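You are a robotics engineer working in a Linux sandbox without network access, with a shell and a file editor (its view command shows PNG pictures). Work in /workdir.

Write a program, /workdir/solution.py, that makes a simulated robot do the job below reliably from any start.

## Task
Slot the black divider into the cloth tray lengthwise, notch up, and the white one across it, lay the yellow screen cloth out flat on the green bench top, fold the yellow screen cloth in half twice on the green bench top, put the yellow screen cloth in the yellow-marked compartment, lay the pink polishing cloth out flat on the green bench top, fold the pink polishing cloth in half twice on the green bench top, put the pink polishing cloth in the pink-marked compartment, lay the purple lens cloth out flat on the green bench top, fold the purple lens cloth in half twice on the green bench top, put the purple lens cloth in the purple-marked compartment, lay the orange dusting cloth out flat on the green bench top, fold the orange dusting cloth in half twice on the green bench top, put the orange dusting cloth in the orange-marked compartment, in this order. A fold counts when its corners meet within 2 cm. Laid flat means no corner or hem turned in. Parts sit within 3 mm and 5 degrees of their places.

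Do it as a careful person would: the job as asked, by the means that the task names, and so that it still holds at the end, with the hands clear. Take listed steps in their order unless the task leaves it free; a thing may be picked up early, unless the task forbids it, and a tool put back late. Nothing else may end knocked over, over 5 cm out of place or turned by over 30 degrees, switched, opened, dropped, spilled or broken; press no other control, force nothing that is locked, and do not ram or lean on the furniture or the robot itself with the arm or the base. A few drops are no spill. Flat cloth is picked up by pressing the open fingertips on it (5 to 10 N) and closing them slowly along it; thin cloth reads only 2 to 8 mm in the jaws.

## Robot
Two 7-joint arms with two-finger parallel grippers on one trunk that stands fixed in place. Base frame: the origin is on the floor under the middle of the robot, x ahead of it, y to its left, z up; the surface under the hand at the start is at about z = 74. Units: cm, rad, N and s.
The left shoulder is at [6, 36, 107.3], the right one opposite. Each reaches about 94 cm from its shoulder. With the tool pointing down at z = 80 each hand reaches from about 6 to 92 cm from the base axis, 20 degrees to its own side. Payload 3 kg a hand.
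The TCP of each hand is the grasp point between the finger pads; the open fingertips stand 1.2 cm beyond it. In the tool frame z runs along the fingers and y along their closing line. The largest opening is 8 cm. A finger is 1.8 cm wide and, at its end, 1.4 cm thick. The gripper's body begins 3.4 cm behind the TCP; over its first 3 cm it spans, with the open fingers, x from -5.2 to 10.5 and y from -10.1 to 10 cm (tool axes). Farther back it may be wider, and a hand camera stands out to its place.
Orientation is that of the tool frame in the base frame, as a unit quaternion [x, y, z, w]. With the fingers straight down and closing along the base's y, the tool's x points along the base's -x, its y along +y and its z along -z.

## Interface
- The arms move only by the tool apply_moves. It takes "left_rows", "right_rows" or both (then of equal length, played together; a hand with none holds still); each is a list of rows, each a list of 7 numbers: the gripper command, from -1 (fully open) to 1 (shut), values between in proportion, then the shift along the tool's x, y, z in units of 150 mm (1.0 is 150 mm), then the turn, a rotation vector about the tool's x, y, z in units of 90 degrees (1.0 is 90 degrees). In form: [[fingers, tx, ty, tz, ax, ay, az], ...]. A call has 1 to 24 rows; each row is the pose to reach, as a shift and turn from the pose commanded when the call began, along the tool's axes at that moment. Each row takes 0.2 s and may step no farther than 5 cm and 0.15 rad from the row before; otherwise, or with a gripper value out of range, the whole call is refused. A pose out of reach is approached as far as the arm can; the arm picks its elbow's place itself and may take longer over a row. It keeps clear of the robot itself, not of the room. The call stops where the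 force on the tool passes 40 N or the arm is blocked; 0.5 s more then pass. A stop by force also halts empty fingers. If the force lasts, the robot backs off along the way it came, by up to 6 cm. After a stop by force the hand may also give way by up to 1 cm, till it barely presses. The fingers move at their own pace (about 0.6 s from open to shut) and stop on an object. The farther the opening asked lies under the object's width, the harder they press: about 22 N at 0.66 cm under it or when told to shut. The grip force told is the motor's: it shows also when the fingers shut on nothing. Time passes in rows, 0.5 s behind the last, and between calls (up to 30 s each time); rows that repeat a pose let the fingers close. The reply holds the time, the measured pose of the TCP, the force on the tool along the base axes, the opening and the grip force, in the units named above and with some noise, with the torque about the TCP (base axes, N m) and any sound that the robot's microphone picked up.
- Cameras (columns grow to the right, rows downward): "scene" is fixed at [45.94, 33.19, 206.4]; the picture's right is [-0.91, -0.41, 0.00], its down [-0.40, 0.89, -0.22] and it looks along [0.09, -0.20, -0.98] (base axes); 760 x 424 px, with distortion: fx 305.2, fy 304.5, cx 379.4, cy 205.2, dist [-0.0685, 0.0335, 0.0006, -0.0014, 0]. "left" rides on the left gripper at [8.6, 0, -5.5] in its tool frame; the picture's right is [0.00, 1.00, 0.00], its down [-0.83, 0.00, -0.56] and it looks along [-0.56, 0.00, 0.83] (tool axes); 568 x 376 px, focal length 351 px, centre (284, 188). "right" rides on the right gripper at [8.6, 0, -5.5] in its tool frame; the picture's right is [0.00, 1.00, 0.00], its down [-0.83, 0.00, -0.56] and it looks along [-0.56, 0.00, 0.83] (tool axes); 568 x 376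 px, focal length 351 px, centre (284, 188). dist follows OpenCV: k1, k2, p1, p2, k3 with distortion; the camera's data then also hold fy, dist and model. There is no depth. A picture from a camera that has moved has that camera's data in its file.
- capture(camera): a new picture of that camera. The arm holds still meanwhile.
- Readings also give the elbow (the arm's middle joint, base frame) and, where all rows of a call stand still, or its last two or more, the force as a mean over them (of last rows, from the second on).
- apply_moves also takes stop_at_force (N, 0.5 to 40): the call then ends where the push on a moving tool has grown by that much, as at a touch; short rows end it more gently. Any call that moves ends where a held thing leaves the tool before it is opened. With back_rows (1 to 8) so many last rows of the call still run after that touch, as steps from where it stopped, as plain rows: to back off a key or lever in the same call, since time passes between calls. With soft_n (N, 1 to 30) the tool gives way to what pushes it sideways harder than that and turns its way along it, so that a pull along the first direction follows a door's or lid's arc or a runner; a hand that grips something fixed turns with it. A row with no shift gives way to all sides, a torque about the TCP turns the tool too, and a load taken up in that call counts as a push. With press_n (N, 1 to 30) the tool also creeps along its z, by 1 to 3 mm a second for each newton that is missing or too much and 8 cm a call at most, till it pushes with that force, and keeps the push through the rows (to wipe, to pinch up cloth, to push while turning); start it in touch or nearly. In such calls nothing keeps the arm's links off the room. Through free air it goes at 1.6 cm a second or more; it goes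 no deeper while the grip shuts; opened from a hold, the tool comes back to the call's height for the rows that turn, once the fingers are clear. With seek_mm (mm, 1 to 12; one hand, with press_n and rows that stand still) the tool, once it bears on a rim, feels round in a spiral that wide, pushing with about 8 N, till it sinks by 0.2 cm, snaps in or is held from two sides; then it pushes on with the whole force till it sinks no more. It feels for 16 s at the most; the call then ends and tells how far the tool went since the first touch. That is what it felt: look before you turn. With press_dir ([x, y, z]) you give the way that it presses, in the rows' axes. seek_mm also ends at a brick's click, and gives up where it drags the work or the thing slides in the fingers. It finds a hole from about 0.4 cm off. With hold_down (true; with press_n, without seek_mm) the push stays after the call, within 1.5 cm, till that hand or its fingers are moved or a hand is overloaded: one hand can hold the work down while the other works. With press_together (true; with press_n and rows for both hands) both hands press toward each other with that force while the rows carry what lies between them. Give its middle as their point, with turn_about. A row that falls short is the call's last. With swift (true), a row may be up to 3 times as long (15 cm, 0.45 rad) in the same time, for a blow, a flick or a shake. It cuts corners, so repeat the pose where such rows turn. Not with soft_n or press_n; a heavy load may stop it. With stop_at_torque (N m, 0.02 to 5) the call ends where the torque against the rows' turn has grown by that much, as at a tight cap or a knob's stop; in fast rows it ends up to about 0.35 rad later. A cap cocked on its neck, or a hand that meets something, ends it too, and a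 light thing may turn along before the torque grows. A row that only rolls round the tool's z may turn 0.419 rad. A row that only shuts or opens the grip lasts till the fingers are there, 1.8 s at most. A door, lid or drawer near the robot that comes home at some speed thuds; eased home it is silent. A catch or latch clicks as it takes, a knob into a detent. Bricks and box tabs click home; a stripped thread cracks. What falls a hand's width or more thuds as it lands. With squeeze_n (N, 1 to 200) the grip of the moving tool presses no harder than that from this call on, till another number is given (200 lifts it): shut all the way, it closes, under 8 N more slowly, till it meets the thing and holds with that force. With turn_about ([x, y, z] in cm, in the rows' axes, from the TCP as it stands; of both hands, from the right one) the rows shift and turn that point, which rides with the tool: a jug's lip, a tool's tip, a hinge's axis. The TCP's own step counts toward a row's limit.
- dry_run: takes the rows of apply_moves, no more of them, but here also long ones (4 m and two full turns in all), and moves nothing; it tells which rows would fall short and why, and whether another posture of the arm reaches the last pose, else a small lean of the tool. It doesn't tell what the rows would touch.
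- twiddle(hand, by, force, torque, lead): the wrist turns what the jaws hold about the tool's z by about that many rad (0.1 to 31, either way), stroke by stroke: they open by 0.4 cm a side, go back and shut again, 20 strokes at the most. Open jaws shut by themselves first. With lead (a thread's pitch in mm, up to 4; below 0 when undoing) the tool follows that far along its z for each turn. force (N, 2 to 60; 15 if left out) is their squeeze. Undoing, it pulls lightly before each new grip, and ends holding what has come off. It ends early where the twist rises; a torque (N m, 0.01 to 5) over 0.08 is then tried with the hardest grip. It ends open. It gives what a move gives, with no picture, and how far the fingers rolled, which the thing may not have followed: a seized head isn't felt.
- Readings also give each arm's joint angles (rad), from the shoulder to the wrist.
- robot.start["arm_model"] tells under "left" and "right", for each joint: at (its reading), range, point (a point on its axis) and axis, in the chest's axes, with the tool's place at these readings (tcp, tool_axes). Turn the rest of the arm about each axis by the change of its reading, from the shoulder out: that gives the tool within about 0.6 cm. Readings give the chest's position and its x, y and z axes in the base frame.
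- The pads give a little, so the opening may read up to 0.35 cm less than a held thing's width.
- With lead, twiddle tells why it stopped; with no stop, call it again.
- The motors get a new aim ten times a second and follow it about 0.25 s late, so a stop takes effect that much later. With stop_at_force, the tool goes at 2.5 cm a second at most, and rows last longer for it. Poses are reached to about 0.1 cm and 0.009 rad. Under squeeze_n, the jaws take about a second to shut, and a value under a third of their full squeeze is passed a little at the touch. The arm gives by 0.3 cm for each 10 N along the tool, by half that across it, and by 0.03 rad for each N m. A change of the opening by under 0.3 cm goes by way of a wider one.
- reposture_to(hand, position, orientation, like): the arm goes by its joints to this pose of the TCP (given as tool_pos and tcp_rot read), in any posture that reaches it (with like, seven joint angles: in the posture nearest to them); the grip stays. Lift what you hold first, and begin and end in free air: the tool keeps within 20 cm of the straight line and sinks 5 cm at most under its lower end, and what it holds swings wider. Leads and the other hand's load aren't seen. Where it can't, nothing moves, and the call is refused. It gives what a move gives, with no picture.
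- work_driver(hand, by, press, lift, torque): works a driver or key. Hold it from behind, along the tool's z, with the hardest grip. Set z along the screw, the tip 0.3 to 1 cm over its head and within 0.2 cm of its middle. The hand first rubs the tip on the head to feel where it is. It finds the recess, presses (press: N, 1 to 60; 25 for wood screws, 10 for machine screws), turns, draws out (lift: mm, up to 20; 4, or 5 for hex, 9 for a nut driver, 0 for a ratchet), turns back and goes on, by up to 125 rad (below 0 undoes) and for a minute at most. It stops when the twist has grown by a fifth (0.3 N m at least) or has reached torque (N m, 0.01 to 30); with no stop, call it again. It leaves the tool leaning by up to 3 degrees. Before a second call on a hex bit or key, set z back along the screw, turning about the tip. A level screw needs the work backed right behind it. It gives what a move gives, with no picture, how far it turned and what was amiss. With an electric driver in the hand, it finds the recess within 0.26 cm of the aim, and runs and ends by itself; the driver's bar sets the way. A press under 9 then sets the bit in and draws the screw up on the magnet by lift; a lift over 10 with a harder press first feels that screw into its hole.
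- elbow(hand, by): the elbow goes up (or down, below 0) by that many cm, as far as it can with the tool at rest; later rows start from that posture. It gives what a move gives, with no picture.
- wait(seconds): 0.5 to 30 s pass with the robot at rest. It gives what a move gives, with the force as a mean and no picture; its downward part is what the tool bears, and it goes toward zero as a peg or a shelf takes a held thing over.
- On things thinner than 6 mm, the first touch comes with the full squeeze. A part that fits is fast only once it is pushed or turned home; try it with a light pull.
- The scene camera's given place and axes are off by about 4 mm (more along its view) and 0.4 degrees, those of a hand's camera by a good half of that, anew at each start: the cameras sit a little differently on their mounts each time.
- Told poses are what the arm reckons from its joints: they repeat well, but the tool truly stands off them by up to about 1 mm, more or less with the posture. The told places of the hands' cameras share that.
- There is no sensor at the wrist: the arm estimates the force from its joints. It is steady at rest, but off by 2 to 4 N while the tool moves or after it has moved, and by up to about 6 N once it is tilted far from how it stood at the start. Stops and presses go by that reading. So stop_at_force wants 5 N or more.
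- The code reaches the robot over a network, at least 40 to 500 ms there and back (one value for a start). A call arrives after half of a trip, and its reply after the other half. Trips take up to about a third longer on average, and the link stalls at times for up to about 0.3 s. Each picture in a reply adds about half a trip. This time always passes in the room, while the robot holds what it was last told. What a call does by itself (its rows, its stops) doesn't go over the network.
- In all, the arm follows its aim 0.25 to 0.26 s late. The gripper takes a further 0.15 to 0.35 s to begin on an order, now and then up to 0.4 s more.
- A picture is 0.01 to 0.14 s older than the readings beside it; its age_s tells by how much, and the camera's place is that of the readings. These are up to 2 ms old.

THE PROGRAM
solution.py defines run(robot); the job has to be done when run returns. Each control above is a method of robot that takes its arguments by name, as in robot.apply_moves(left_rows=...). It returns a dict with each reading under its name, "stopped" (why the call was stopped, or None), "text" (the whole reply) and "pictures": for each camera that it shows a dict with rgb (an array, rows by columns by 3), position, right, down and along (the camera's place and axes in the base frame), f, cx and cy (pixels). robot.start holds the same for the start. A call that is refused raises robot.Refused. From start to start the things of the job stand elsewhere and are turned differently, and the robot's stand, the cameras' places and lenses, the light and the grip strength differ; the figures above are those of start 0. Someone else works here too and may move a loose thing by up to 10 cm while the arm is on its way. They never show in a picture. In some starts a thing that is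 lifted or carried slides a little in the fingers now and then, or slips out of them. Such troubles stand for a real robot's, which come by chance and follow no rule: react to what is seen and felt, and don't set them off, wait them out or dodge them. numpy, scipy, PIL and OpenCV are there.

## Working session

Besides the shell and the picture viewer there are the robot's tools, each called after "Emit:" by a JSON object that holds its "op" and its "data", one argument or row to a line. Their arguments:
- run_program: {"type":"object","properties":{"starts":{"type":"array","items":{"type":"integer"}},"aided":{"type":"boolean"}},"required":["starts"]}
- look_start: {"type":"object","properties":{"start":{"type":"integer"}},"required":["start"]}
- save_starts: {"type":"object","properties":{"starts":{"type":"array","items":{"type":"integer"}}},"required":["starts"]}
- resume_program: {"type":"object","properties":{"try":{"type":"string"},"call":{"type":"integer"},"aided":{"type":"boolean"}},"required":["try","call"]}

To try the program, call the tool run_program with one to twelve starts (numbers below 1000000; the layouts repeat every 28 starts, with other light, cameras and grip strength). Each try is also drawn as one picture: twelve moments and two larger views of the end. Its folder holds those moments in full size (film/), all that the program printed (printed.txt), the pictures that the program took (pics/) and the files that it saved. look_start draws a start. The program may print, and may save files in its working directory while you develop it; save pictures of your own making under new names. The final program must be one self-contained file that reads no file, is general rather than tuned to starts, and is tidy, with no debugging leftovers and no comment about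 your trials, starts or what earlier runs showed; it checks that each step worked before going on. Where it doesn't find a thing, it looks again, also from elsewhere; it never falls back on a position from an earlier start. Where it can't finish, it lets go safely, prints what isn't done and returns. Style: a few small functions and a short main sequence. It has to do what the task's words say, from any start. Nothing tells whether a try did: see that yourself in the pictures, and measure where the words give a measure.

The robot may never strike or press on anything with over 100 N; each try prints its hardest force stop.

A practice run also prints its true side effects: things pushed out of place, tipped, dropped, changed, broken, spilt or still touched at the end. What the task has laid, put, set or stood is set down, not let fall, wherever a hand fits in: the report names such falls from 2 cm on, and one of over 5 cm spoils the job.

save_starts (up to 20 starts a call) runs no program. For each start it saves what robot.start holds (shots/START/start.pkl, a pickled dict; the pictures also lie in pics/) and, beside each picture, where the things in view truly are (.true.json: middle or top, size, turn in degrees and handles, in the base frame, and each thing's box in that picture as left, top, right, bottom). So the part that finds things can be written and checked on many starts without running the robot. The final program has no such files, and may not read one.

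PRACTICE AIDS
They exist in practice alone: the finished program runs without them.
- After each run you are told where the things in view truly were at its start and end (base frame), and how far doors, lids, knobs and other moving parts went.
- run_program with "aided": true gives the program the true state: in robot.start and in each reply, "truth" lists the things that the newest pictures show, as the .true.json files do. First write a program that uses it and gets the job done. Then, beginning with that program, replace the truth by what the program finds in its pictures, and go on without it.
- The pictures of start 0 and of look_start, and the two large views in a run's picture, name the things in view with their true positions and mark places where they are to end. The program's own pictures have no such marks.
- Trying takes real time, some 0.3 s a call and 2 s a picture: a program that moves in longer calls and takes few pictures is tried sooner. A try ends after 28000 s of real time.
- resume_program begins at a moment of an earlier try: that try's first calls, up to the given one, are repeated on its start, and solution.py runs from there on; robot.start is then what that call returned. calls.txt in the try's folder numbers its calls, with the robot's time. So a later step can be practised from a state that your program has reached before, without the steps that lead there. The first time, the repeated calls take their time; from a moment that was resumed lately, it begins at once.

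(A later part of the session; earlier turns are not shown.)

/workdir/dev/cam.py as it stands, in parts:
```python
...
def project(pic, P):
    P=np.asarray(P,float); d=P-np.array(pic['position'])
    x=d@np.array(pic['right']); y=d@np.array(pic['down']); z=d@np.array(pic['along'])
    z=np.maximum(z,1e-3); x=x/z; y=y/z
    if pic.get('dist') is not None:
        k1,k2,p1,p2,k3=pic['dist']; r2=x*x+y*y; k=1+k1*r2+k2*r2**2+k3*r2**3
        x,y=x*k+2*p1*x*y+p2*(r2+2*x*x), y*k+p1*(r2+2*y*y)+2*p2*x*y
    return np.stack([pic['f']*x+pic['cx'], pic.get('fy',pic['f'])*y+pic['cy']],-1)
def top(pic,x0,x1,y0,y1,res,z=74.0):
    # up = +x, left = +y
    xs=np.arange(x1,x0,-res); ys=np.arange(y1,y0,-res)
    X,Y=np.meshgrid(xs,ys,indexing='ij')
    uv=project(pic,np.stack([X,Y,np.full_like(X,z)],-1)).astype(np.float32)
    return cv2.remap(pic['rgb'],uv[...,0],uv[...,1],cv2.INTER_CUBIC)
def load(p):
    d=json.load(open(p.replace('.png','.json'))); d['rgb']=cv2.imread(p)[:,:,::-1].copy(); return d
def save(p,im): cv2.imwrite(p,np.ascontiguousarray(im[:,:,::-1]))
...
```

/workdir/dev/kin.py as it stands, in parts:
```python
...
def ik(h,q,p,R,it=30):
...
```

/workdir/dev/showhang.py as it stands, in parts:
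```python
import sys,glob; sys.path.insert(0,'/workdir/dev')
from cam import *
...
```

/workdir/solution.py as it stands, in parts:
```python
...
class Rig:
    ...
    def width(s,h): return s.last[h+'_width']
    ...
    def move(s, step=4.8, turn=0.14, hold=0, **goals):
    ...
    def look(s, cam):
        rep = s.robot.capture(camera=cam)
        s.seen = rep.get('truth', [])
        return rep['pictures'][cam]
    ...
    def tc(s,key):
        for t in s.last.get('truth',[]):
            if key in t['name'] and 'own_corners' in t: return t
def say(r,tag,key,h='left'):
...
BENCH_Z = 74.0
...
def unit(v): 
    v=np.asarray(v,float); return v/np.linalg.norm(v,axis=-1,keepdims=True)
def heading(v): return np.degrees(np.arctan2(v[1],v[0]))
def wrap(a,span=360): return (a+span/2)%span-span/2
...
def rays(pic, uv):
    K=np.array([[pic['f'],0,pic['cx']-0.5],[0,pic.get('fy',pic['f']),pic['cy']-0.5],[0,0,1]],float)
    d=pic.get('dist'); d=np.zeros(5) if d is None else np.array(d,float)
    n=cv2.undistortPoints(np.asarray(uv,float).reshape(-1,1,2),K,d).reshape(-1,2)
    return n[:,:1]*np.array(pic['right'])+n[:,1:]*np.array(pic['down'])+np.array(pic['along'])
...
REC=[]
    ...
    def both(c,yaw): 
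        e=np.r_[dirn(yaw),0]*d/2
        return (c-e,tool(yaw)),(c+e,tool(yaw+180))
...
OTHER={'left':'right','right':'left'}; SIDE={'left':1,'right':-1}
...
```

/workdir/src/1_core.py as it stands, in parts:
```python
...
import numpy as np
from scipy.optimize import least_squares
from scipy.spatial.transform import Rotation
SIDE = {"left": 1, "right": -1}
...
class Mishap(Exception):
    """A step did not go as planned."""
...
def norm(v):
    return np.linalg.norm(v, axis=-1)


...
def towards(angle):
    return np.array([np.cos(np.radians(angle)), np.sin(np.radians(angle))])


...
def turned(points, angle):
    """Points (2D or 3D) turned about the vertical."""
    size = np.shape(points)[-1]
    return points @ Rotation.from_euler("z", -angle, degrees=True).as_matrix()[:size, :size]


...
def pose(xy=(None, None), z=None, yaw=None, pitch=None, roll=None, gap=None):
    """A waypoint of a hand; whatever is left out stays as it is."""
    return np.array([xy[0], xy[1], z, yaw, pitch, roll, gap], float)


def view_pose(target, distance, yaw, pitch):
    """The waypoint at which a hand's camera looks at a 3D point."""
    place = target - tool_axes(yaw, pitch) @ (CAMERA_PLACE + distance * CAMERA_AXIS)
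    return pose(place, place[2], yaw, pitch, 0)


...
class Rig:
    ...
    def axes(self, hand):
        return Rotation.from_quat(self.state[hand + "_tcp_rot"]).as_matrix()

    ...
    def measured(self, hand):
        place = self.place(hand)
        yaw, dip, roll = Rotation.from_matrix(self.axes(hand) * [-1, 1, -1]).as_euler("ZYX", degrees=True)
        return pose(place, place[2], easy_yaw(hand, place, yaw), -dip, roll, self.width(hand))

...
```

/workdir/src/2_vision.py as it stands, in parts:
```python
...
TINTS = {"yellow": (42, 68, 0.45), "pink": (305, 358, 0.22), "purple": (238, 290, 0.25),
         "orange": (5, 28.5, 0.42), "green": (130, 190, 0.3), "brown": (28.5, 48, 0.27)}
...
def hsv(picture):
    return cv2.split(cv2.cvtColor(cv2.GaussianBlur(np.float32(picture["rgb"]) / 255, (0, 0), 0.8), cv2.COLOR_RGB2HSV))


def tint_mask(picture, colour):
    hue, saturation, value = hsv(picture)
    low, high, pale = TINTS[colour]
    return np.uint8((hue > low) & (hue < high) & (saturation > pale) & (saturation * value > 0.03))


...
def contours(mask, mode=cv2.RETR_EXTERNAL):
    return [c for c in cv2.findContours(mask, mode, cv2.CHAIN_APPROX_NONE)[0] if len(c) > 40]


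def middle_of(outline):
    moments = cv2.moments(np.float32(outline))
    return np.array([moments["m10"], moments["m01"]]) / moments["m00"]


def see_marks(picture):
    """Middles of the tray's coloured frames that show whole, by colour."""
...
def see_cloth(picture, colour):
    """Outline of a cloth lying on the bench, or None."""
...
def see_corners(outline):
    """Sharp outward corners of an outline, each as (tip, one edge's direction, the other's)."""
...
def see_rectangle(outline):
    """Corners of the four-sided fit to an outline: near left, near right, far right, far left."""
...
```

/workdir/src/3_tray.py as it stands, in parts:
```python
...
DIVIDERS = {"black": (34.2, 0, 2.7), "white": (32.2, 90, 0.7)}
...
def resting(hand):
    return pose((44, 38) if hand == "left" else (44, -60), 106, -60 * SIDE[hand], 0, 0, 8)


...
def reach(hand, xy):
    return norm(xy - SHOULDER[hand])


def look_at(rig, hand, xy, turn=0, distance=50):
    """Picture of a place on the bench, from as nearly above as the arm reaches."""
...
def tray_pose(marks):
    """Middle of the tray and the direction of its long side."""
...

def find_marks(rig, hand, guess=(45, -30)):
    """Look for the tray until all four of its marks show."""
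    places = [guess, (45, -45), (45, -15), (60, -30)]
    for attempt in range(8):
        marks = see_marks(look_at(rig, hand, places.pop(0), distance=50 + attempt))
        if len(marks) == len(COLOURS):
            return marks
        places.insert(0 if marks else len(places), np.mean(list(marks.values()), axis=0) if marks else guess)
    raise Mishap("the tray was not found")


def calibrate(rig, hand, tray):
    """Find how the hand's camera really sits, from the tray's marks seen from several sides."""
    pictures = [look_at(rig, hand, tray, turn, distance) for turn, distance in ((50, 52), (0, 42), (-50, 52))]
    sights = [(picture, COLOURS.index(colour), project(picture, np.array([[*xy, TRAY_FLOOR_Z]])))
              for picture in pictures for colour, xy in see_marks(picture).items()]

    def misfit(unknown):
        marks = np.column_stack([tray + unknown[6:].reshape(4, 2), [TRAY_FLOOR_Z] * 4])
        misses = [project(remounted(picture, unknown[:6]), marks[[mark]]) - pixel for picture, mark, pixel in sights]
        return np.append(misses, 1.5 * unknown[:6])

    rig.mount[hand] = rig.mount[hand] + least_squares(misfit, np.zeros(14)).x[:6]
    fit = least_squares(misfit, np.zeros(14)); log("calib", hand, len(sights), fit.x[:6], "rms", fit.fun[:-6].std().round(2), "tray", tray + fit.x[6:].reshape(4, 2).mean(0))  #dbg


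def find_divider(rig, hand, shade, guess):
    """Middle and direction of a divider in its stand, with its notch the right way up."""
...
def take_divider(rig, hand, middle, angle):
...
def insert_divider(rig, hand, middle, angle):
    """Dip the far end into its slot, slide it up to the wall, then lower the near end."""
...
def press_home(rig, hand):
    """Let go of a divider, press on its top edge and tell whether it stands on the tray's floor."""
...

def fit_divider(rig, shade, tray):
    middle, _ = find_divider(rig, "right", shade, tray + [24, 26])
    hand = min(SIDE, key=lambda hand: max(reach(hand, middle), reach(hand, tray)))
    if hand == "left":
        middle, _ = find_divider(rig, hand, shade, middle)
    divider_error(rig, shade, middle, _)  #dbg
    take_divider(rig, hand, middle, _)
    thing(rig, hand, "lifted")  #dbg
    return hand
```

```bash
cd /workdir; python3 - <<'EOF'
s=open('src/3_tray.py').read()
a=s.index('def find_marks'); b=s.index('def calibrate')
s=s[:a]+'''def find_marks(rig, hand, known=None):
    """All four marks of the tray. Once their pattern is known, seeing two of them is enough."""
    guess = tray_pose(known)[0] if known else (45, -30)
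    places = [guess, (45, -42), (45, -18), (58, -30)]
    for attempt in range(8):
        seen = see_marks(look_at(rig, hand, places.pop(0), (0, 20, -20)[attempt % 3] - 20 * (hand == "left")))
        log("   marks", seen)  #dbg
        if len(seen) == len(COLOURS):
            return seen
        if known and len(seen) > 1:
            before, now = (np.array([marks[colour] for colour in seen]) for marks in (known, seen))
            angle = heading(now[-1] - now[0]) - heading(before[-1] - before[0])
            return {colour: now.mean(axis=0) + turned(xy - before.mean(axis=0), angle) for colour, xy in known.items()}
        places.insert(0 if seen else len(places), np.mean(list(seen.values()), axis=0) if seen else guess)
    raise Mishap("the tray was not found")


'''+s[b:]
a=s.index('def fit_divider')
s=s[:a]+'''def fit_divider(rig, shade, marks):
    middle, angle = find_divider(rig, "right", shade, (68, -6))
    hand = min(SIDE, key=lambda hand: max(reach(hand, middle), reach(hand, tray_pose(marks)[0])))
    if hand == "left":
        middle, angle = find_divider(rig, hand, shade, middle)
    divider_error(rig, hand, shade, middle, angle)  #dbg
    take_divider(rig, hand, middle, angle)
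    thing(rig, hand, "lifted")  #dbg
    tray, tray_angle = tray_pose(find_marks(rig, hand, marks))
    log("  tray", tray, tray_angle)  #dbg
    return insert_divider(rig, hand, tray, tray_angle + DIVIDERS[shade][1]) and press_home(rig, hand)


'''
open('src/3_tray.py','w').write(s)
EOF
cat > src/4_cloth.py <<'EOF'
# ----------------------------------------------------------- handling cloth

CLOTH_SIDE = 24.0
HANG_AXIS = np.array([50.0, 0.0])
HANG_Z = BENCH_Z + 51
LEAN = 7


def facing(hand):
    """The yaw at which a hand faces the other one."""
    return -90 * SIDE[hand]


def pinch(rig, spots):
    """Press open fingertips on cloth and close them slowly along it."""
    rig.move({hand: [spot + [0, 0, 9, 0, 0, 0, 0], spot + [0, 0, 1.5, 0, 0, 0, 0], spot] for hand, spot in spots.items()})
    t0 = rig.state["t"]  #dbg
    closing = np.append([1, 1], np.linspace(1, 0, 9))
    if rig.move({hand: [pose(gap=spot[6] * share) for share in closing] for hand, spot in spots.items()}, press_n=6):
        log("   pinch stop", rig.state["stopped"][:80])  #dbg
        rig.move({hand: [pose(gap=0)] for hand in spots})
    log("   pinch %.1fs" % (rig.state["t"] - t0), [(rig.width(h), float(rig.place(h)[2])) for h in spots])  #dbg


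def check_grip(rig, *hands):
    grips(rig, hands)  #dbg
    if not all(rig.holds(hand) for hand in hands):
        raise Mishap("the cloth is not in the fingers")


def let_go(rig, hands, onward):
    """Open on the bench and leave in the direction in which the cloth was drawn."""
    rig.move({hand: [pose(gap=2), pose(gap=4), pose(),
                     *(pose(rig.place(hand)[:2] + step * onward, rig.place(hand)[2] + rise)
                       for step, rise in ((1.5, 1.5), (3, 4), (3, 8)))] for hand in hands})


def overview(rig, work, near):
    """Outlines of the cloths around a place, by colour."""
    target = np.array([np.clip(near[0], 45, 64), min(near[1], work[1] + 22), BENCH_Z])
    rig.move({"left": [view_pose(target, 54, -10, -25), pose(gap=8)], "right": [resting("right")]})
    picture = rig.look("left")
    outlines = {colour: see_cloth(picture, colour) for colour in COLOURS}
    return {colour: outline for colour, outline in outlines.items() if outline is not None}


def depth_in(outline, xy):
    """How far a point lies inside an outline; negative outside."""
    return cv2.pointPolygonTest(outline, (float(xy[0]), float(xy[1])), True)


def pick_up(rig, colour, work, yaw=0):
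    """Take a cloth, however it lies, in the left hand."""
    for near in work + np.array([[8, 25], [30, 20], [0, 0], [20, -15], [0, -35]]):
        outlines = overview(rig, work, near)
        if colour in outlines:
            break
    else:
        raise Mishap(f"the {colour} cloth was not found")
    outline = outlines.pop(colour)
    grid = middle_of(outline) + np.mgrid[-14:14:0.5, -14:14:0.5].reshape(2, -1).T

    def drawback(xy):
        crowding = sum(max(0, 6 + depth_in(other, xy)) for other in outlines.values())
        strain = max(0, abs(reach("left", xy) - 53) - 23)
        return norm(xy - work) + 5 * (max(0, 3.5 - depth_in(outline, xy)) + crowding + strain)

    spot = min(grid, key=drawback)
    pinch(rig, {"left": pose(spot, TOUCH_Z + 0.9, yaw, 0, 0, 6)})
    rig.move({"left": [pose(z=BENCH_Z + 10), pose(spot + 4 * unit(work - spot), BENCH_Z + 32)]}, pace=3.5)
    check_grip(rig, "left")


def put_aside(rig, colour, work, place):
    pick_up(rig, colour, work)
    rig.move({"left": [pose(place), pose(z=BENCH_Z + 6)]}, pace=4)
    rig.move({"left": [pose(gap=8), pose(), pose(), pose(z=BENCH_Z + 14), pose(place - [10, 0], BENCH_Z + 30)]})


# ------------------------------------------------- opening a cloth in the air

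def approach_yaw(hand):
    return -102 * SIDE[hand]


def hanging_mask(picture, colour):
    """The hanging cloth, widened a little to allow for its sway."""
    mask = tint_mask(picture, colour)
    pixels = np.argwhere(mask)
    below = pixels[unit(rays(picture, pixels[:, ::-1]))[:, 2] < -0.11]
    mask[tuple(below.T)] = 0
    blobs = sorted(contours(mask), key=cv2.contourArea)
    if not blobs or cv2.contourArea(blobs[-1]) < 1500:
        raise Mishap("no cloth hangs from the hand")
    return cv2.dilate(cv2.drawContours(np.zeros_like(mask), blobs[-1:], 0, 1, -1), np.ones((2, 11), np.uint8))


def within(picture, mask, points):
    column, row = np.round(project(picture, points)).astype(int).T
    return np.pad(mask, 1)[np.clip(row + 1, 0, mask.shape[0] + 1), np.clip(column + 1, 0, mask.shape[1] + 1)] > 0


def hanging_shape(rig, holder, colour):
    """Turn the cloth before the other camera; return the points, from the grip, that every view puts in it."""
    viewer, grip = OTHER[holder], np.append(HANG_AXIS, HANG_Z)

    def carve(points, turn, level):
        view = view_pose(grip + [0, 0, level], 33, approach_yaw(viewer), 70)
        rig.move({holder: [pose(HANG_AXIS, HANG_Z, facing(holder) + turn, 0, 0)], viewer: [view]}, smooth=True, hold=1)
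        picture = rig.look(viewer)
        keep_view(rig, holder, picture, turn)  #dbg
        points = points[within(picture, hanging_mask(picture, colour), grip + turned(points, turn))]
        if len(points) < 100:
            raise Mishap("the hanging cloth cannot be made out")
        return points

    plane = turned(np.mgrid[0:1, -15:15:0.3, -37:-3:0.3].reshape(3, -1).T, approach_yaw(viewer) - facing(holder) + 68)
    low = carve(plane, -68, -31)[:, 2].min()
    shape = np.mgrid[-13:13:0.3, -13:13:0.3, low - 6:low + 11:0.3].reshape(3, -1).T
    for turn in (-68, -23, 22, 67):
        shape = carve(shape, turn, low - 1)
    return shape


def corner_hold(shape):
    """The lowest corner of a hanging shape and the side from which it is easiest to reach."""
    tip = shape[shape[:, 2].argmin()]
    tip = shape[(norm(shape - tip) < 1.8) & (shape[:, 2] < tip[2] + 1.3)].mean(axis=0)
    spot = np.append(tip[:2], shape[:, 2].min() + 1.4)
    around = (shape - spot)[shape[:, 2] < spot[2] + 6, :2]
    return spot, {side: np.max(around @ towards(side)) for side in range(0, 360, 10)}


def hem_holds(shape):
    """The two places where the hems rise from the lowest corner, each with the side it faces."""
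    level = shape[:, 2].min() + 5
    cut = shape[np.abs(shape[:, 2] - level) < 0.2, :2]
    across = np.linalg.svd(cut - cut.mean(axis=0), full_matrices=False)[2][0]
    holds = []
    for out in (across, -across):
        extent = cut @ out
        end = cut[extent > extent.max() - 2].mean(axis=0)
        holds.append((np.append(end + (extent.max() - 1.7 - end @ out) * out, level), heading(out)))
    return holds


def turn_for(holder, side):
    """How far the holder must turn to show a side of the cloth to the other hand."""
    return wrap(approach_yaw(OTHER[holder]) + 180 - side)


def take_hanging(rig, holder, spot, side):
    """Close the free hand, held level, on a spot of the hanging cloth."""
    taker, turn = OTHER[holder], turn_for(holder, side)
    xy, z = HANG_AXIS + turned(spot[:2], turn), HANG_Z + spot[2]
    yaw = approach_yaw(taker)
    back = pose(xy - 10 * towards(yaw), z - 1, yaw, 85, 0, 6)
    rig.move({holder: [pose(yaw=facing(holder) + turn)], taker: [back]}, smooth=True, hold=6)
    aim_error(rig, taker, np.append(xy, z), turn)  #dbg
    rig.move({taker: [pose(xy - 4 * towards(yaw)), pose(xy, z), pose(), pose(gap=3), pose(gap=0)]}, pace=2, hold=3)
    grips(rig, [taker])  #dbg
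    if not rig.holds(taker):
        rig.move({taker: [pose(gap=8), back]})
    return rig.holds(taker)


def level_hands(rig, holder, span, z, pitch):
    """Swing the two grips side by side."""
    taker = OTHER[holder]
    start = {hand: rig.measured(hand) for hand in SIDE}
    middle, apart = (rig.place(holder) + rig.place(taker)) / 2, rig.place(holder) - rig.place(taker)
    ways = {holder: [], taker: []}
    for share in (0.25, 0.5, 0.75, 1):
        half = unit(unit(apart) * (1 - share) + [0, SIDE[holder] * share, 0]) * (norm(apart) * (1 - share) + span * share) / 2
        for hand, sign in ((holder, 1), (taker, -1)):
            place = middle * (1 - share) + np.append(HANG_AXIS, z) * share + sign * half
            yaw = np.interp(share, [0, 0.6], [start[hand][3], facing(hand)])
            ways[hand].append(pose(place, place[2], yaw, start[hand][4] * (1 - share) + pitch * share, 0))
    rig.move(ways, pace=4.2)


def hand_over(rig, holder):
    taker = OTHER[holder]
    level_hands(rig, holder, min(norm(rig.place(holder) - rig.place(taker)) - 0.5, 13), HANG_Z - 9, 45)
    check_grip(rig, taker)
    away = HANG_AXIS + [0, 24 * SIDE[holder]]
    rig.move({holder: [pose(gap=8), pose(), pose(), pose(away), pose(z=HANG_Z - 20, yaw=approach_yaw(holder), pitch=60)],
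              taker: [pose(), pose(), pose(), pose(z=HANG_Z - 4), pose(HANG_AXIS, HANG_Z, facing(taker) - 30, 0)]})


def pair(middle, z, yaw, span):
    """Waypoints of two hands that face each other; yaw runs from the left to the right one."""
    return {hand: pose(middle - SIDE[hand] * span / 2 * towards(yaw), z, yaw + 90 - 90 * SIDE[hand], LEAN, 0)
            for hand in SIDE}


def carry(rig, pairs, **options):
    rig.move({hand: [both[hand] for both in pairs] for hand in SIDE}, **options)


def lay_down(rig, end, angle, span, drop):
    """Draw a cloth that hangs between the hands onto the bench, ending with the grips at a place."""
    onward = towards(angle)
    way = [pair(end - back * onward, TOUCH_Z + height, angle - 90, span) for back, height in
           ((drop + 4, drop + 5), (drop + 3.5, drop + 1), (drop - 3, drop - 4), (3.5, 2.8), (0, 0.8))]
    carry(rig, way[:1], smooth=True, hold=3)
    check_grip(rig, *SIDE)
    corners(rig, "hanging")  #dbg
    carry(rig, way[1:], pace=2.5)
    let_go(rig, SIDE, onward)


def open_in_air(rig, colour, work):
    """Regrip until the cloth hangs by a corner, take a far hem too and lay it down with one fold left in it."""
    rig.move({"left": [pose(), pose(HANG_AXIS, HANG_Z, facing("left") - 40)],
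              "right": [pose((55, -42), 104, 100, 0), pose((55, -30), 104, approach_yaw("right"), 55)]})
    holder = "left"
    for _ in range(7):
        shape = hanging_shape(rig, holder, colour)
        log("  hang", holder, "t", rig.state["t"], "low", shape[:, 2].min().round(1))  #dbg
        if shape[:, 2].min() > -1.2 * CLOTH_SIDE:
            spot, bulk = corner_hold(shape)
            side = min(bulk, key=lambda side: max(bulk[side], 2.5) + (turn_for(holder, side) / 75) ** 2)
            if take_hanging(rig, holder, spot, side):
                hand_over(rig, holder)
                holder = OTHER[holder]
        elif take_hanging(rig, holder, *min(hem_holds(shape), key=lambda hold: abs(turn_for(holder, hold[1])))):
            span = norm(rig.place("left") - rig.place("right")) + 0.5
            level_hands(rig, holder, span, HANG_Z - 17, 15)
            angle = -22 * SIDE[holder]
            lay_down(rig, work + 8 * towards(angle) + [0, 4 * SIDE[holder]], angle, span, 0.8 * CLOTH_SIDE)
            return
    raise Mishap("the cloth would not open")


# --------------------------------------------------- flattening and folding

def survey(rig, colour, work):
    """Outline of the cloth in the work area, seen from above."""
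    rig.move({"left": [view_pose(np.append(work, BENCH_Z), 45, -90, -28), pose(gap=8)],
              "right": [pose(work - [3, 36], BENCH_Z + 22, 80, 0, 0, 8)]})
    picture = rig.look("left")
    outline = see_cloth(picture, colour)
    keep_survey(rig, picture, outline, work)  #dbg
    if outline is None:
        raise Mishap(f"the {colour} cloth is not in the work area")
    return outline


def free_hem(outline):
    """The left and right corner of the hem that lies most nearly straight and square, or None."""
    found = []
    tips = see_corners(outline)
    for first, ahead, back in tips:
        for second, on, behind in tips:
            along = unit(second - first)
            bends = [heading(ahead), heading(-behind), heading(back) - 90, heading(on) - 90] - heading(along)
            awkward = max(0, abs(wrap(heading(along) - 98, 180)) - 40)
            flaw = abs(norm(second - first) - CLOTH_SIDE + 0.3) + np.abs(wrap(bends)).sum() / 12 + awkward / 6
            found.append((flaw, first, second, turned(along, 90)))
    flaw, first, second, inward = min(found, key=lambda hem: hem[0], default=(np.inf,) * 4)
    log("  hem flaw", np.round(flaw, 1), first, second)  #dbg
    if flaw > 8:
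        return None
    return (first, second, inward) if (first - second) @ towards(98) > 0 else (second, first, inward)


def pinch_hem(rig, left, right, inward):
    """Take a hem by both corners; returns the middle, yaw and span of the grips."""
    middle, span = (left + right) / 2 + TUNE("inset", 0.3) * inward, norm(right - left) - 2.8
    yaw = wrap(heading(right - left) + 90) - 90
    spots = pair(middle, TOUCH_Z + 0.5, yaw, span)
    pinch(rig, {hand: np.append(spot[:6], TUNE("gap", 4)) for hand, spot in spots.items()})
    corners(rig, "pinched")  #dbg
    carry(rig, [pair(middle + inward, TOUCH_Z + 3, yaw, span)], pace=2)
    check_grip(rig, *SIDE)
    return middle, yaw, span


def lay_by_hem(rig, hem, work):
    middle, yaw, span = pinch_hem(rig, *hem)
    carry(rig, [pair(middle + 11 * hem[2], BENCH_Z + CLOTH_SIDE + 7, yaw, span)], pace=3.5)
    lay_down(rig, work + [CLOTH_SIDE / 2 - 1, 0], 0, span, CLOTH_SIDE - 1)


def misshape(outline, length, width):
    """How far, at worst, an outline is from a full rectangle of a size."""
    box = see_rectangle(outline)
    sides = norm(box - np.roll(box, -1, axis=0))
    blunt = max(-depth_in(outline, corner) for corner in box)
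    ragged = max(abs(depth_in(np.float32(box), xy)) for xy in outline)
    log("  shape", sides, "blunt %.2f ragged %.2f" % (blunt, ragged))  #dbg
    return max(blunt, ragged, *np.abs(sides - [length, width] * 2))


def lay_flat(rig, colour, work):
    pick_up(rig, colour, work)
    open_in_air(rig, colour, work)
    for _ in range(4):
        outline = survey(rig, colour, work)
        if cv2.contourArea(outline) > 0.9 * CLOTH_SIDE ** 2 and misshape(outline, CLOTH_SIDE, CLOTH_SIDE) < 1.2:
            return outline
        hem = free_hem(outline)
        if hem is None:
            break
        try:
            lay_by_hem(rig, hem, work)
        except Mishap as mishap:
            log("  MISHAP", mishap)  #dbg
            set_down(rig, work)
    raise Mishap("the cloth does not lie flat")


def fold_arc(length, land):
    """Run and height of the grip on its way over a fold."""
    run = length - 2
    return ((0.35 * run, 8.8), (0.6 * run, 9.3), (run - 2, land + 2.2), (run, land))


def fold_first(rig, outline):
    """Fold the far hem onto the near one with both hands."""
    near_left, near_right, far_right, far_left = see_rectangle(outline)
    over = (near_left + near_right - far_left - far_right) / 2
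    middle, yaw, span = pinch_hem(rig, far_left, far_right, unit(over))
    carry(rig, [pair(middle + run * unit(over), TOUCH_Z + height, yaw, span)
                for run, height in fold_arc(norm(over), 1.1)], pace=2)
    corners(rig, "over")  #dbg
    let_go(rig, SIDE, unit(over))


def fold_second(rig, outline):
    """Fold the left end onto the right one."""
    near_left, near_right, far_right, far_left = see_rectangle(outline)
    over = (near_right + far_right - near_left - far_left) / 2
    spot = 0.55 * near_left + 0.45 * far_left + TUNE("inset2", 0.3) * unit(over)
    pinch(rig, {"left": pose(spot, TOUCH_Z + 0.6, heading(over) + 90, 0, TUNE("roll2", -3), TUNE("gap2", 4))})
    corners(rig, "pinched")  #dbg
    rig.move({"left": [pose(spot + unit(over), TOUCH_Z + 3, roll=0)]}, pace=2)
    check_grip(rig, "left")
    rig.move({"left": [pose(spot + run * unit(over), TOUCH_Z + height) for run, height in fold_arc(norm(over), 1.4)]}, pace=2)
    corners(rig, "over")  #dbg
    let_go(rig, ["left"], unit(over))


def stow(rig, outline, mark):
    """Take the folded cloth by its open end and draw it down into a compartment."""
    near_left, near_right, far_right, far_left = see_rectangle(outline)
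    inward = unit(near_left + far_left - near_right - far_right)
    spot = 0.55 * near_right + 0.45 * far_right + TUNE("inset3", 0.3) * inward
    rig.move({"left": [resting("left")], "right": [pose(yaw=heading(inward) - 90)]})
    pinch(rig, {"right": pose(spot, TOUCH_Z + 1, heading(inward) - 90, 0, TUNE("roll3", 6), TUNE("gap3", 5))})
    corners(rig, "pinched")  #dbg
    onward = towards(-90)
    end = mark + 5 * onward
    rig.move({"right": [pose(spot + inward, TOUCH_Z + 4, roll=0), pose(spot + 6 * inward, TOUCH_Z + 19),
                        pose(end - 11 * onward, yaw=0)]}, pace=3, hold=2)
    check_grip(rig, "right")
    corners(rig, "hanging")  #dbg
    rig.move({"right": [pose(end - back * onward, TOUCH_Z + height) for back, height in ((11, 12), (6, 9), (2, 5), (0, 1.6))]}, pace=2)
    rig.move({"right": [pose(gap=2), pose(), pose(), pose(z=TOUCH_Z + 12)]}, pace=2)
    corners(rig, "stowed")  #dbg


def set_down(rig, work):
    """Lower whatever cloth the hands hold onto the work area, open them and lift them clear."""
    holding = [hand for hand in SIDE if rig.holds(hand)]
    if holding and max(rig.place(hand)[2] for hand in holding) > BENCH_Z + 8:
        keeper = max(holding, key=lambda hand: rig.place(hand)[2])
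        free = OTHER[keeper]
        rig.move({free: [pose(gap=8), pose(), pose(rig.place(free)[:2] + [0, 10 * SIDE[free]], max(rig.place(free)[2], 100)), resting(free)]})
        rig.move({keeper: [pose(work, max(rig.place(keeper)[2] - 15, 90), facing(keeper), 0, 0), pose(z=BENCH_Z + 6)]})
    rig.move({hand: [pose(gap=8), pose(), pose(), pose(z=max(rig.place(hand)[2], BENCH_Z + 16))] for hand in SIDE})


EOF
cat > src/9_dbg.py <<'EOF'
import pickle, traceback
np.set_printoptions(precision=2, suppress=True, linewidth=220, legacy='1.25')
NOW = dict(col='orange', shade='black', tag='', tune={}); REC = []; VIEWS = []
def log(*a):
    with open('log.txt', 'a') as f: print(*[round(float(x), 2) if isinstance(x, (float, np.floating)) else x for x in a], file=f)
def TUNE(k, v): return NOW['tune'].get(k, v)
def truth(rig, key, field='centre'):
    for t in rig.state.get('truth', []):
        if t['name'].startswith(key) and field in t: return t
def tc(rig): return truth(rig, NOW['col'], 'own_corners')
def trace(rig, tracks, options):
    s = rig.state
    miss = {h: float(norm(rig.place(h) - t[-1, :3])) for h, t in tracks.items()}
    with open('trace.txt', 'a') as f:
        print(s['t'], *[f"{h[0]} {rig.measured(h)} F{np.array(s[h+'_force'])} q{np.array(s[h+'_joint angles'])}" for h in tracks], options, s['stopped'] or '', file=f)
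    if not options and (s['stopped'] or max(miss.values()) > 0.6): log('   !!', s['t'], miss, (s['stopped'] or '')[:100])
    for l in s['text'].split('\n'):
        if 'sound' in l.lower() or 'heard' in l.lower(): log('   SOUND', s['t'], l[:100])
def thing(rig, hand, tag):
    t = truth(rig, NOW['shade']); y = truth(rig, 'cloth tray')
    log('   ', tag, rig.state['t'], rig.place(hand), 'F', np.array(rig.state[hand + '_force']), t and (t['centre'], t.get('yaw'), t.get('tilt')), y and y['centre'][:2])
def divider_error(rig, hand, shade, middle, angle):
    NOW['shade'] = shade; t = truth(rig, shade)
    log('divider', shade, hand, middle, angle, t and turned(middle - t['centre'][:2], -t['yaw']))
def grips(rig, hands):
    t = tc(rig); out = []
    for h in hands:
        d = (np.array(t['own_corners']) - rig.place(h)) @ rig.axes(h) if t else np.zeros((1, 3))
        out += [rig.width(h), d[np.argmin(norm(d))].round(1)]
    log('   grips', *out)
def corners(rig, tag):
    t = tc(rig)
    if t: log('   corners', tag, t['own_corners'])
def aim_error(rig, hand, p, turn):
    t = tc(rig)
    if t:
        c = np.array(t['own_corners']); log('   aim turn', round(turn), 'corner', ((c - p) @ rig.axes(hand))[np.argmin(norm(c - p))].round(1), 'drops', np.sort(HANG_Z - c[:, 2]))
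def small(p): return dict(p, rgb=cv2.imencode('.png', p['rgb'])[1])
def keep_view(rig, holder, picture, turn):
    t = tc(rig)
    with open('views.pkl', 'ab') as f: pickle.dump(dict(pic=small(picture), turn=turn, holder=holder, col=NOW['col'], t=rig.state['t'], corners=t and t['own_corners']), f)
def spread_of(t):
    c = np.array(t['own_corners']); return np.sort(norm(c[:, None] - c)[np.triu_indices(4, 1)]).round(1)
def keep_survey(rig, picture, outline, work):
    t = tc(rig)
    with open('rec.pkl', 'ab') as f: pickle.dump(dict(pic=small(picture), truth=t, col=NOW['col'], tag=NOW['tag'], W=work, t=rig.state['t']), f)
    log(' survey', NOW['col'], NOW['tag'], 't', rig.state['t'], 'area', outline is not None and round(cv2.contourArea(outline)), t and (t['lies_open'], t['top_z']), t and spread_of(t))
    corners(rig, 'survey')
EOF
cat > dev/m1.py <<'EOF'
def run(robot):
    rig = Rig(robot)
    try:
        marks = find_marks(rig, "right")
        tray = tray_pose(marks)[0]
        work = np.array([48.0, tray[1] + 44])
        for hand in ("right", "left"):
            calibrate(rig, hand, tray)
        put_aside(rig, "orange", work, work + [32, 21])
        for shade in DIVIDERS:
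            if not fit_divider(rig, shade, marks):
                log("DIVIDER FAILED"); return
        for colour in COLOURS[:NCOL]:
            NOW['col'] = colour
            for attempt in range(2):
                try:
                    NOW['tag'] = 'lay'; outline = lay_flat(rig, colour, work)
                    fold_first(rig, outline); NOW['tag'] = 'f1'; outline = survey(rig, colour, work); misshape(outline, 24, 12)
                    fold_second(rig, outline); NOW['tag'] = 'f2'; outline = survey(rig, colour, work); misshape(outline, 12, 12)
                    stow(rig, outline, marks[colour])
                    NOW['tag'] = 'in'; p = look_at(rig, "right", marks[colour], distance=35); keep_survey(rig, p, see_cloth(p, colour), marks[colour])
                    break
                except Mishap as m:
                    log("MISHAP", m); set_down(rig, work)
            else:
                return
    except Exception:
        log(traceback.format_exc())
NCOL = 1
EOF
cat > dev/build.sh <<'EOF'
#!/bin/bash
cd /workdir; cat src/[1-8]*.py src/9_dbg.py $1 > solution.py; python3 -m py_compile solution.py && wc -l solution.py
EOF
cat > dev/showrec.py <<'EOF'
import sys,glob; sys.path.insert(0,'/workdir/dev')
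from cam import *
n=int(sys.argv[1]); res=float(sys.argv[2]); tags=sys.argv[3].split(','); ims=[]
for d in sys.argv[4:]:
    for e in records(d+'/rec.pkl'):
        if tags!=['all'] and e['tag'] not in tags: continue
        W=e['W']; S=19
        im=top(e['pic'],W[0]-S,W[0]+S,W[1]-S,W[1]+S,res)
        im=np.clip(im*1.3,0,255).astype(np.uint8)
        if e['truth']:
            for c in e['truth']['own_corners']: cv2.circle(im,(int((W[1]+S-c[1])/res),int((W[0]+S-c[0])/res)),2,(255,255,255),1)
        cv2.putText(im,f"{d.split('start')[-1]} {e['tag']} {e['t']:.0f}s {e['truth']['lies_open'] if e['truth'] else ''}",(2,12),0,0.42,(255,255,255),1); ims.append(im)
save('/workdir/view/a.png',grid(ims,n))
EOF
cat >> dev/cam.py <<'EOF'
def records(path):
    import os
    if not os.path.exists(path): return
    with open(path,'rb') as f:
        while True:
            try: e=pickle.load(f)
            except EOFError: return
            e['pic']['rgb']=cv2.imdecode(e['pic']['rgb'],1); yield e
EOF
cat > dev/mock.py <<'EOF'
"""Kinematic stand-in: checks row limits, reach and Python errors of the motion routines."""
import sys,pickle,os; sys.path.insert(0,'/workdir/dev')
import kin, cam
import numpy as np
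from scipy.spatial.transform import Rotation as Rot
class Mock:
    class Refused(Exception): pass
    def __init__(s):
        s.start=pickle.load(open('/workdir/shots/0/start.pkl','rb')); s.s={k:v for k,v in s.start.items() if k!='pictures'}; s.s['text']=''; s.pics=[]
    def apply_moves(s,**k):
        st=dict(s.s)
        for h in ('left','right'):
            rows=k.get(h+'_rows')
            if rows is None: continue
            assert 1<=len(rows)<=24; n=len(rows)
            p0=np.array(st[h+'_tool_pos']); R0=Rot.from_quat(st[h+'_tcp_rot']).as_matrix(); p,R=p0,R0; q=st[h+'_joint angles']; worst=0
            for r in rows:
                assert np.isfinite(r).all()
                p2=p0+R0@np.array(r[1:4])*15; R2=R0@Rot.from_rotvec(np.array(r[4:])*np.pi/2).as_matrix()
                assert np.linalg.norm(p2-p)<5 and Rot.from_matrix(R.T@R2).magnitude()<0.15,(p2-p,Rot.from_matrix(R.T@R2).magnitude())
                p,R=p2,R2; q,e=kin.ik(h,q,p,R); worst=max(worst,e)
            if worst>0.3: print('  short',h,round(worst,1),p,q,[f.function for f in __import__('inspect').stack()[4:6]])
            st[h+'_tool_pos']=p; st[h+'_tcp_rot']=Rot.from_matrix(R).as_quat(); st[h+'_joint angles']=q; st[h+'_width']=max(0.2,4*(1-rows[-1][0]))
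        st['t']=round(st['t']+0.2*n+0.8,1); st['stopped']=None; s.s=st; return st
    def capture(s,camera): return {'pictures':{camera:s.pics.pop(0) if s.pics else s.start['pictures'][camera]}}
os.chdir('/tmp'); exec(open('/workdir/solution.py').read())
EOF
cat > /tmp/t1.py <<'EOF'
exec(open('/workdir/dev/mock.py').read())
H=[e for s in (1,3,17) for e in pickle.load(open(f'/workdir/runs/012_start{s}/hang.pkl','rb'))]
shapes=[]
for e in H:
    sh=np.mgrid[-13:13:0.3,-13:13:0.3,-36:-4:0.3].reshape(3,-1).T; g=np.r_[HANG_AXIS,HANG_Z]
    for i,turn in ((1,-60),(2,-30),(4,30),(6,90)):
        p=e['views'][i]['pic']; m=cv2.dilate(tint_mask(p,'yellow'),np.ones((2,11),np.uint8)); hanging_mask(p,'yellow')
        sh=sh[within(p,m,g+turned(sh,-SIDE[e['holder']]*turn))]
    c=e['views'][3]['corners']-g; print(c[c[:,2].argmin()],corner_hold(sh)[0],hem_holds(sh)); shapes.append(sh)
for s in (1,3,17):
    e=pickle.load(open(f'/workdir/runs/012_start{s}/rec.pkl','rb'))[0]; o=see_cloth(e['pic'],'yellow'); print([c[0] for c in see_corners(o)],free_hem(o),see_rectangle(o).ravel(),misshape(o,24,24))
def box(x0,x1,y0,y1):
    c=np.array([[x0,y0],[x1,y0],[x1,y1],[x0,y1],[x0,y0]]); return np.float32(np.vstack([np.linspace(c[i],c[i+1],100) for i in range(4)]))
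real_shape=hanging_shape
for off in (-10,10):
    print('off',off); rig=Rig(Mock()); tray=np.array([45,-31.+off]); work=tray+[3,44]; y=work[1]
    for h in SIDE: calibrate(rig,h,tray)
    overview_=overview
    def fake(rig,work,near): overview_(rig,work,near); return {'orange':box(55,75,y,y+20),'pink':box(30,48,y+29,y+49)}
    overview=fake
    put_aside(rig,'orange',work,work+[32,21])
    for h in ['right']+['left']*(off>0):
        look_at(rig,h,(68,-6),-13); take_divider(rig,h,np.array([72,off-3.]),85); look_at(rig,h,tray); insert_divider(rig,h,tray,0); press_home(rig,h)
    t=rig.state['t']; pick_up(rig,'pink',work); overview=overview_
    seq=[shapes[0],shapes[1]] if off<0 else [shapes[0],shapes[0],shapes[4]]
    hanging_mask=lambda p,c: np.ones((376,568),np.uint8); within=lambda p,m,x: norm(x[:,:2]-HANG_AXIS)<5
    hanging_shape=lambda *a: (real_shape(*a),seq.pop(0))[1]
    open_in_air(rig,'pink',work); see_cloth=lambda *a: box(36,60,y-12,y+12)
    o=survey(rig,'pink',work); lay_by_hem(rig,free_hem(o),work); survey(rig,'pink',work); fold_first(rig,o); survey(rig,'pink',work); fold_second(rig,box(36,48,y-12,y+12)); survey(rig,'pink',work); stow(rig,box(36,48,y-12,y),tray-[8.7,8.2]); set_down(rig,work); print(rig.state['t']-t)
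EOF
bash dev/build.sh dev/m1.py; python3 /tmp/t1.py
```

```text
902 solution.py<string>:589: RuntimeWarning: Mean of empty slice.
numpy/_core/_methods.py:136: RuntimeWarning: invalid value encountered in divide
  ret = um.true_divide(
Traceback (most recent call last):
  File "/tmp/t1.py", line 9, in <module>
    c=e['views'][3]['corners']-g; print(c[c[:,2].argmin()],corner_hold(sh)[0],hem_holds(sh)); shapes.append(sh)
                                                                              ~~~~~~~~~^^^^
  File "<string>", line 589, in hem_holds
IndexError: index 0 is out of bounds for axis 0 with size 0
```

```bash
cd /workdir; sed -i "s/m=cv2.dilate(tint_mask(p,'yellow'),np.ones((2,11),np.uint8))/m=cv2.dilate(cv2.drawContours(np.zeros((376,568),np.uint8),[max(contours(tint_mask(p,'yellow')),key=cv2.contourArea)],0,1,-1),np.ones((2,11),np.uint8))/; s/; print(c\[c/; print(len(sh),sh[:,2].min(),end=' '); print(c[c/" /tmp/t1.py; python3 /tmp/t1.py
```

```text
4378 -8.100000000000001 <string>:589: RuntimeWarning: Mean of empty slice.
numpy/_core/_methods.py:136: RuntimeWarning: invalid value encountered in divide
  ret = um.true_divide(
Traceback (most recent call last):
  File "/tmp/t1.py", line 9, in <module>
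    c=e['views'][3]['corners']-g; print(len(sh),sh[:,2].min(),end=' '); print(c[c[:,2].argmin()],corner_hold(sh)[0],hem_holds(sh)); shapes.append(sh)
                                                                                                                    ~~~~~~~~~^^^^
  File "<string>", line 589, in hem_holds
IndexError: index 0 is out of bounds for axis 0 with size 0
```

```bash
cd /workdir; python3 - <<'EOF'
s=open('src/4_cloth.py').read()
a=s.index('def hanging_mask'); b=s.index('def corner_hold')
s=s[:a]+'''def hanging_mask(picture, colour):
    """The hanging cloth, without things of its colour on the bench behind it."""
    mask = tint_mask(picture, colour)
    pixels = np.argwhere(mask)
    mask[tuple(pixels[unit(rays(picture, pixels[:, ::-1]))[:, 2] < -0.11].T)] = 0
    blobs = sorted(contours(mask), key=cv2.contourArea)
    if not blobs or cv2.contourArea(blobs[-1]) < 1500:
        raise Mishap("no cloth hangs from the hand")
    return cv2.drawContours(np.zeros_like(mask), blobs[-1:], 0, 1, -1)


def beside(picture, mask, points):
    """How far points show beside a mask. Sway is sideways, so height counts more."""
    distance = distance_transform_edt(mask == 0, sampling=(4, 1)) * VIEW_DISTANCE / picture["f"]
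    return map_coordinates(distance, project(picture, points).T[::-1], order=0, cval=np.inf)


def hanging_shape(rig, holder, colour):
    """Turn the cloth before the other hand's camera and carve its lower part out of space.

    Returns points measured from the grip, and the margin that the cloth's sway added to them.
    """
    viewer, grip = OTHER[holder], np.append(HANG_AXIS, HANG_Z)

    def misses(points, turn, level):
        view = view_pose(grip + [0, 0, level + 8], VIEW_DISTANCE, approach_yaw(viewer), 70)
        rig.move({holder: [pose(HANG_AXIS, HANG_Z, facing(holder) + turn, 0, 0)], viewer: [view]}, smooth=True, hold=1)
        picture = rig.look(viewer)
        keep_view(rig, holder, picture, turn)  #dbg
        return beside(picture, hanging_mask(picture, colour), grip + turned(points, turn))

    plane = turned(np.mgrid[0:1, -15:15:0.3, -37:-3:0.3].reshape(3, -1).T, approach_yaw(viewer) - VIEW_TURNS[0])
    low = np.min(plane[:, 2] + 3 * misses(plane, VIEW_TURNS[0], -31))
    space = np.mgrid[-13:13:0.3, -13:13:0.3, low - 7:low + 11:0.3].reshape(3, -1).T
    miss = np.max([misses(space, turn, low) for turn in VIEW_TURNS], axis=0)
    margin = miss[np.argmin(space[:, 2] + 3 * miss)] + 0.3
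    if margin > 3:
        raise Mishap("the hanging cloth cannot be made out")
    return space[miss < margin], margin


'''+s[b:]
s=s.replace("LEAN = 7\n","VIEW_DISTANCE = 34\nVIEW_TURNS = (-68, -23, 22, 67)\nLEAN = 7\n")
s=s.replace("def hem_holds(shape):","def hem_holds(shape, margin):").replace("extent.max() - 1.7 -","extent.max() - margin - 1.2 -").replace("min(hem_holds(shape),","min(hem_holds(shape, margin),")
s=s.replace("shape = hanging_shape(rig","shape, margin = hanging_shape(rig").replace('.min().round(1))  #dbg','.min().round(1), "margin", margin)  #dbg')
open('src/4_cloth.py','w').write(s)
s=open('src/1_core.py').read()
s=s.replace("from scipy.optimize","from scipy.ndimage import distance_transform_edt, map_coordinates\nfrom scipy.optimize")
open('src/1_core.py','w').write(s)
s=open('/tmp/t1.py').read()
a=s.index("    for i,turn in"); b=s.index("for s in (1,3,17):\n    e=")
s=s[:a]+'''    miss=0
    for i,turn in ((1,-60),(2,-30),(4,30),(6,90)):
        p=e['views'][i]['pic']; m=cv2.drawContours(np.zeros((376,568),np.uint8),[max(contours(tint_mask(p,'yellow')),key=cv2.contourArea)],0,1,-1); hanging_mask(p,'yellow')
        miss=np.maximum(miss,beside(p,m,g+turned(sh,-SIDE[e['holder']]*turn)))
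    mg=miss[np.argmin(sh[:,2]+3*miss)]+.3; sh=sh[miss<mg]
    c=e['views'][3]['corners']-g; print(round(mg,2),c[c[:,2].argmin()],corner_hold(sh)[0],hem_holds(sh,mg)); shapes.append((sh,mg))
'''+s[b:]
s=s.replace("; within=lambda p,m,x: norm(x[:,:2]-HANG_AXIS)<5","; beside=lambda p,m,x: 10.*(x[:,2]<HANG_Z+seq[0][0][:,2].min())")
open('/tmp/t1.py','w').write(s)
EOF
bash dev/build.sh dev/m1.py; python3 /tmp/t1.py
```

```text
907 solution.py<string>:594: RuntimeWarning: Mean of empty slice.
numpy/_core/_methods.py:136: RuntimeWarning: invalid value encountered in divide
  ret = um.true_divide(
Traceback (most recent call last):
  File "/tmp/t1.py", line 11, in <module>
    c=e['views'][3]['corners']-g; print(round(mg,2),c[c[:,2].argmin()],corner_hold(sh)[0],hem_holds(sh,mg)); shapes.append((sh,mg))
                                                                                          ~~~~~~~~~^^^^^^^
  File "<string>", line 594, in hem_holds
IndexError: index 0 is out of bounds for axis 0 with size 0
```

```bash
cd /workdir; cat > /tmp/t2.py <<'EOF'
exec(open('/workdir/dev/mock.py').read())
e=pickle.load(open(f'/workdir/runs/012_start1/hang.pkl','rb'))[0]; g=np.r_[HANG_AXIS,HANG_Z]; ims=[]
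for v,a in zip(e['views'],(-90,-60,-30,0,30,60,90)):
    print(turned(v['corners'][3]-g,a)); h,s,val=hsv(v['pic']); print(np.percentile(h[:140][s[:140]>.4],[1,10,50,90,99]))
    ims.append(np.repeat(tint_mask(v['pic'],'yellow')[::-1,::-1,None][:180,150:-150],3,2)*255)
    print(np.percentile(h[230:][s[230:]>.4],[1,10,50,90,99]),np.percentile(s[230:][s[230:]>.3],[1,10,50,90,99]))
EOF
python3 /tmp/t2.py 2>&1 | tail -9
```

```text
[  1.22  -3.11 -10.8 ]
[ 17.94 159.26 161.76 256.22 334.33]
[35.76 43.13 47.04 49.48 54.36] [0.34 0.48 0.69 0.84 0.95]
[  0.74  -3.32 -10.7 ]
[ 17.71 159.63 161.91 257.04 334.21]
[40.15 43.96 47.26 49.91 53.73] [0.33 0.45 0.66 0.78 0.91]
[  0.6  -3.4 -10.6]
[ 17.88 159.74 161.93 256.68 334.58]
[38.49 43.05 47.61 50.51 52.78] [0.32 0.43 0.7  0.85 0.94]
```

```bash
cd /workdir; python3 - <<'EOF'
s=open('src/2_vision.py').read()
s=s.replace('''def tint_mask(picture, colour):
    hue, saturation, value = hsv(picture)
    low, high, pale = TINTS[colour]
''','''def tint_mask(picture, colour, against_grey=False):
    hue, saturation, value = hsv(picture)
    low, high, pale = TINTS[colour]
    if against_grey:
        low, high, pale = low - 8, high + 8, min(pale - 0.03, 0.28)
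''')
open('src/2_vision.py','w').write(s)
s=open('src/4_cloth.py').read()
s=s.replace("    mask = tint_mask(picture, colour)\n","    mask = tint_mask(picture, colour, against_grey=True)\n")
open('src/4_cloth.py','w').write(s)
EOF
sed -i "s/tint_mask(p,'yellow')/tint_mask(p,'yellow',True)/" /tmp/t1.py; bash dev/build.sh dev/m1.py; python3 /tmp/t1.py
```

```text
909 solution.py
0.3 [  1.3  -3.  -10.8] [ 1.23 -2.96 -8.5 ] [(array([ 0.26,  7.14, -4.9 ]), 98.29655052791219), (array([ 2.29, -4.24, -4.9 ]), -81.70344947208781)]
0.3 [ -5.1   5.8 -31.2] [ -4.08   5.11 -27.7 ] [(array([  2.27,   7.37, -24.1 ]), 47.36201873057498), (array([ -4.23,   0.35, -24.1 ]), -132.637981269425)]
0.4 [ -4.3   6.1 -31.4] [ -4.49   3.97 -28.  ] [(array([  2.26,   7.56, -24.4 ]), 48.37912876048065), (array([ -4.32,   0.58, -24.4 ]), -131.62087123951935)]
0.3 [  4.   -2.3 -10.5] [ 2.97 -2.14 -8.5 ] [(array([ 0.8 ,  7.43, -4.9 ]), 101.11524266277557), (array([ 3.01, -4.13, -4.9 ]), -78.88475733722444)]
0.4 [ -3.    4.7 -31.4] [ -4.79   4.36 -27.4 ] [(array([  2.2,   8.5, -23.8]), 47.481892201695935), (array([ -5.36,   0.82, -23.8 ]), -132.51810779830407)]<string>:596: RuntimeWarning: Mean of empty slice.
numpy/_core/_methods.py:136: RuntimeWarning: invalid value encountered in divide
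  ret = um.true_divide(
Traceback (most recent call last):
  File "/tmp/t1.py", line 11, in <module>
    c=e['views'][3]['corners']-g; print(round(mg,2),c[c[:,2].argmin()],corner_hold(sh)[0],hem_holds(sh,mg)); shapes.append((sh,mg))
                                                                                          ~~~~~~~~~^^^^^^^
  File "<string>", line 596, in hem_holds
IndexError: index 0 is out of bounds for axis 0 with size 0
```

```bash
cd /workdir; cat > /tmp/t2.py <<'EOF'
exec(open('/workdir/dev/mock.py').read())
ims=[]
for s,k,i in ((1,0,1),(1,0,6),(1,1,3),(1,1,4),(3,1,4),(17,1,1),(17,1,6),(17,0,1),(17,0,6)):
    v=pickle.load(open(f'/workdir/runs/012_start{s}/hang.pkl','rb'))[k]['views'][i]; p=v['pic']; c=v['corners']; u,w=project(p,c[[c[:,2].argmin()]])[0].astype(int)
    sl=np.s_[max(w-15,0):w+65,u-30:u+30]; im=cv2.resize(p['rgb'][sl],None,fx=2.4,fy=2.4); m=cv2.resize(tint_mask(p,'yellow',True)[sl],None,fx=2.4,fy=2.4)
    cv2.drawContours(im,contours(m),-1,(255,0,0),1); ims.append(im[::-1,::-1])
cam.save('/workdir/view/a.png',cam.grid(ims,9))
EOF
python3 /tmp/t2.py
```

```text
(no output)
```

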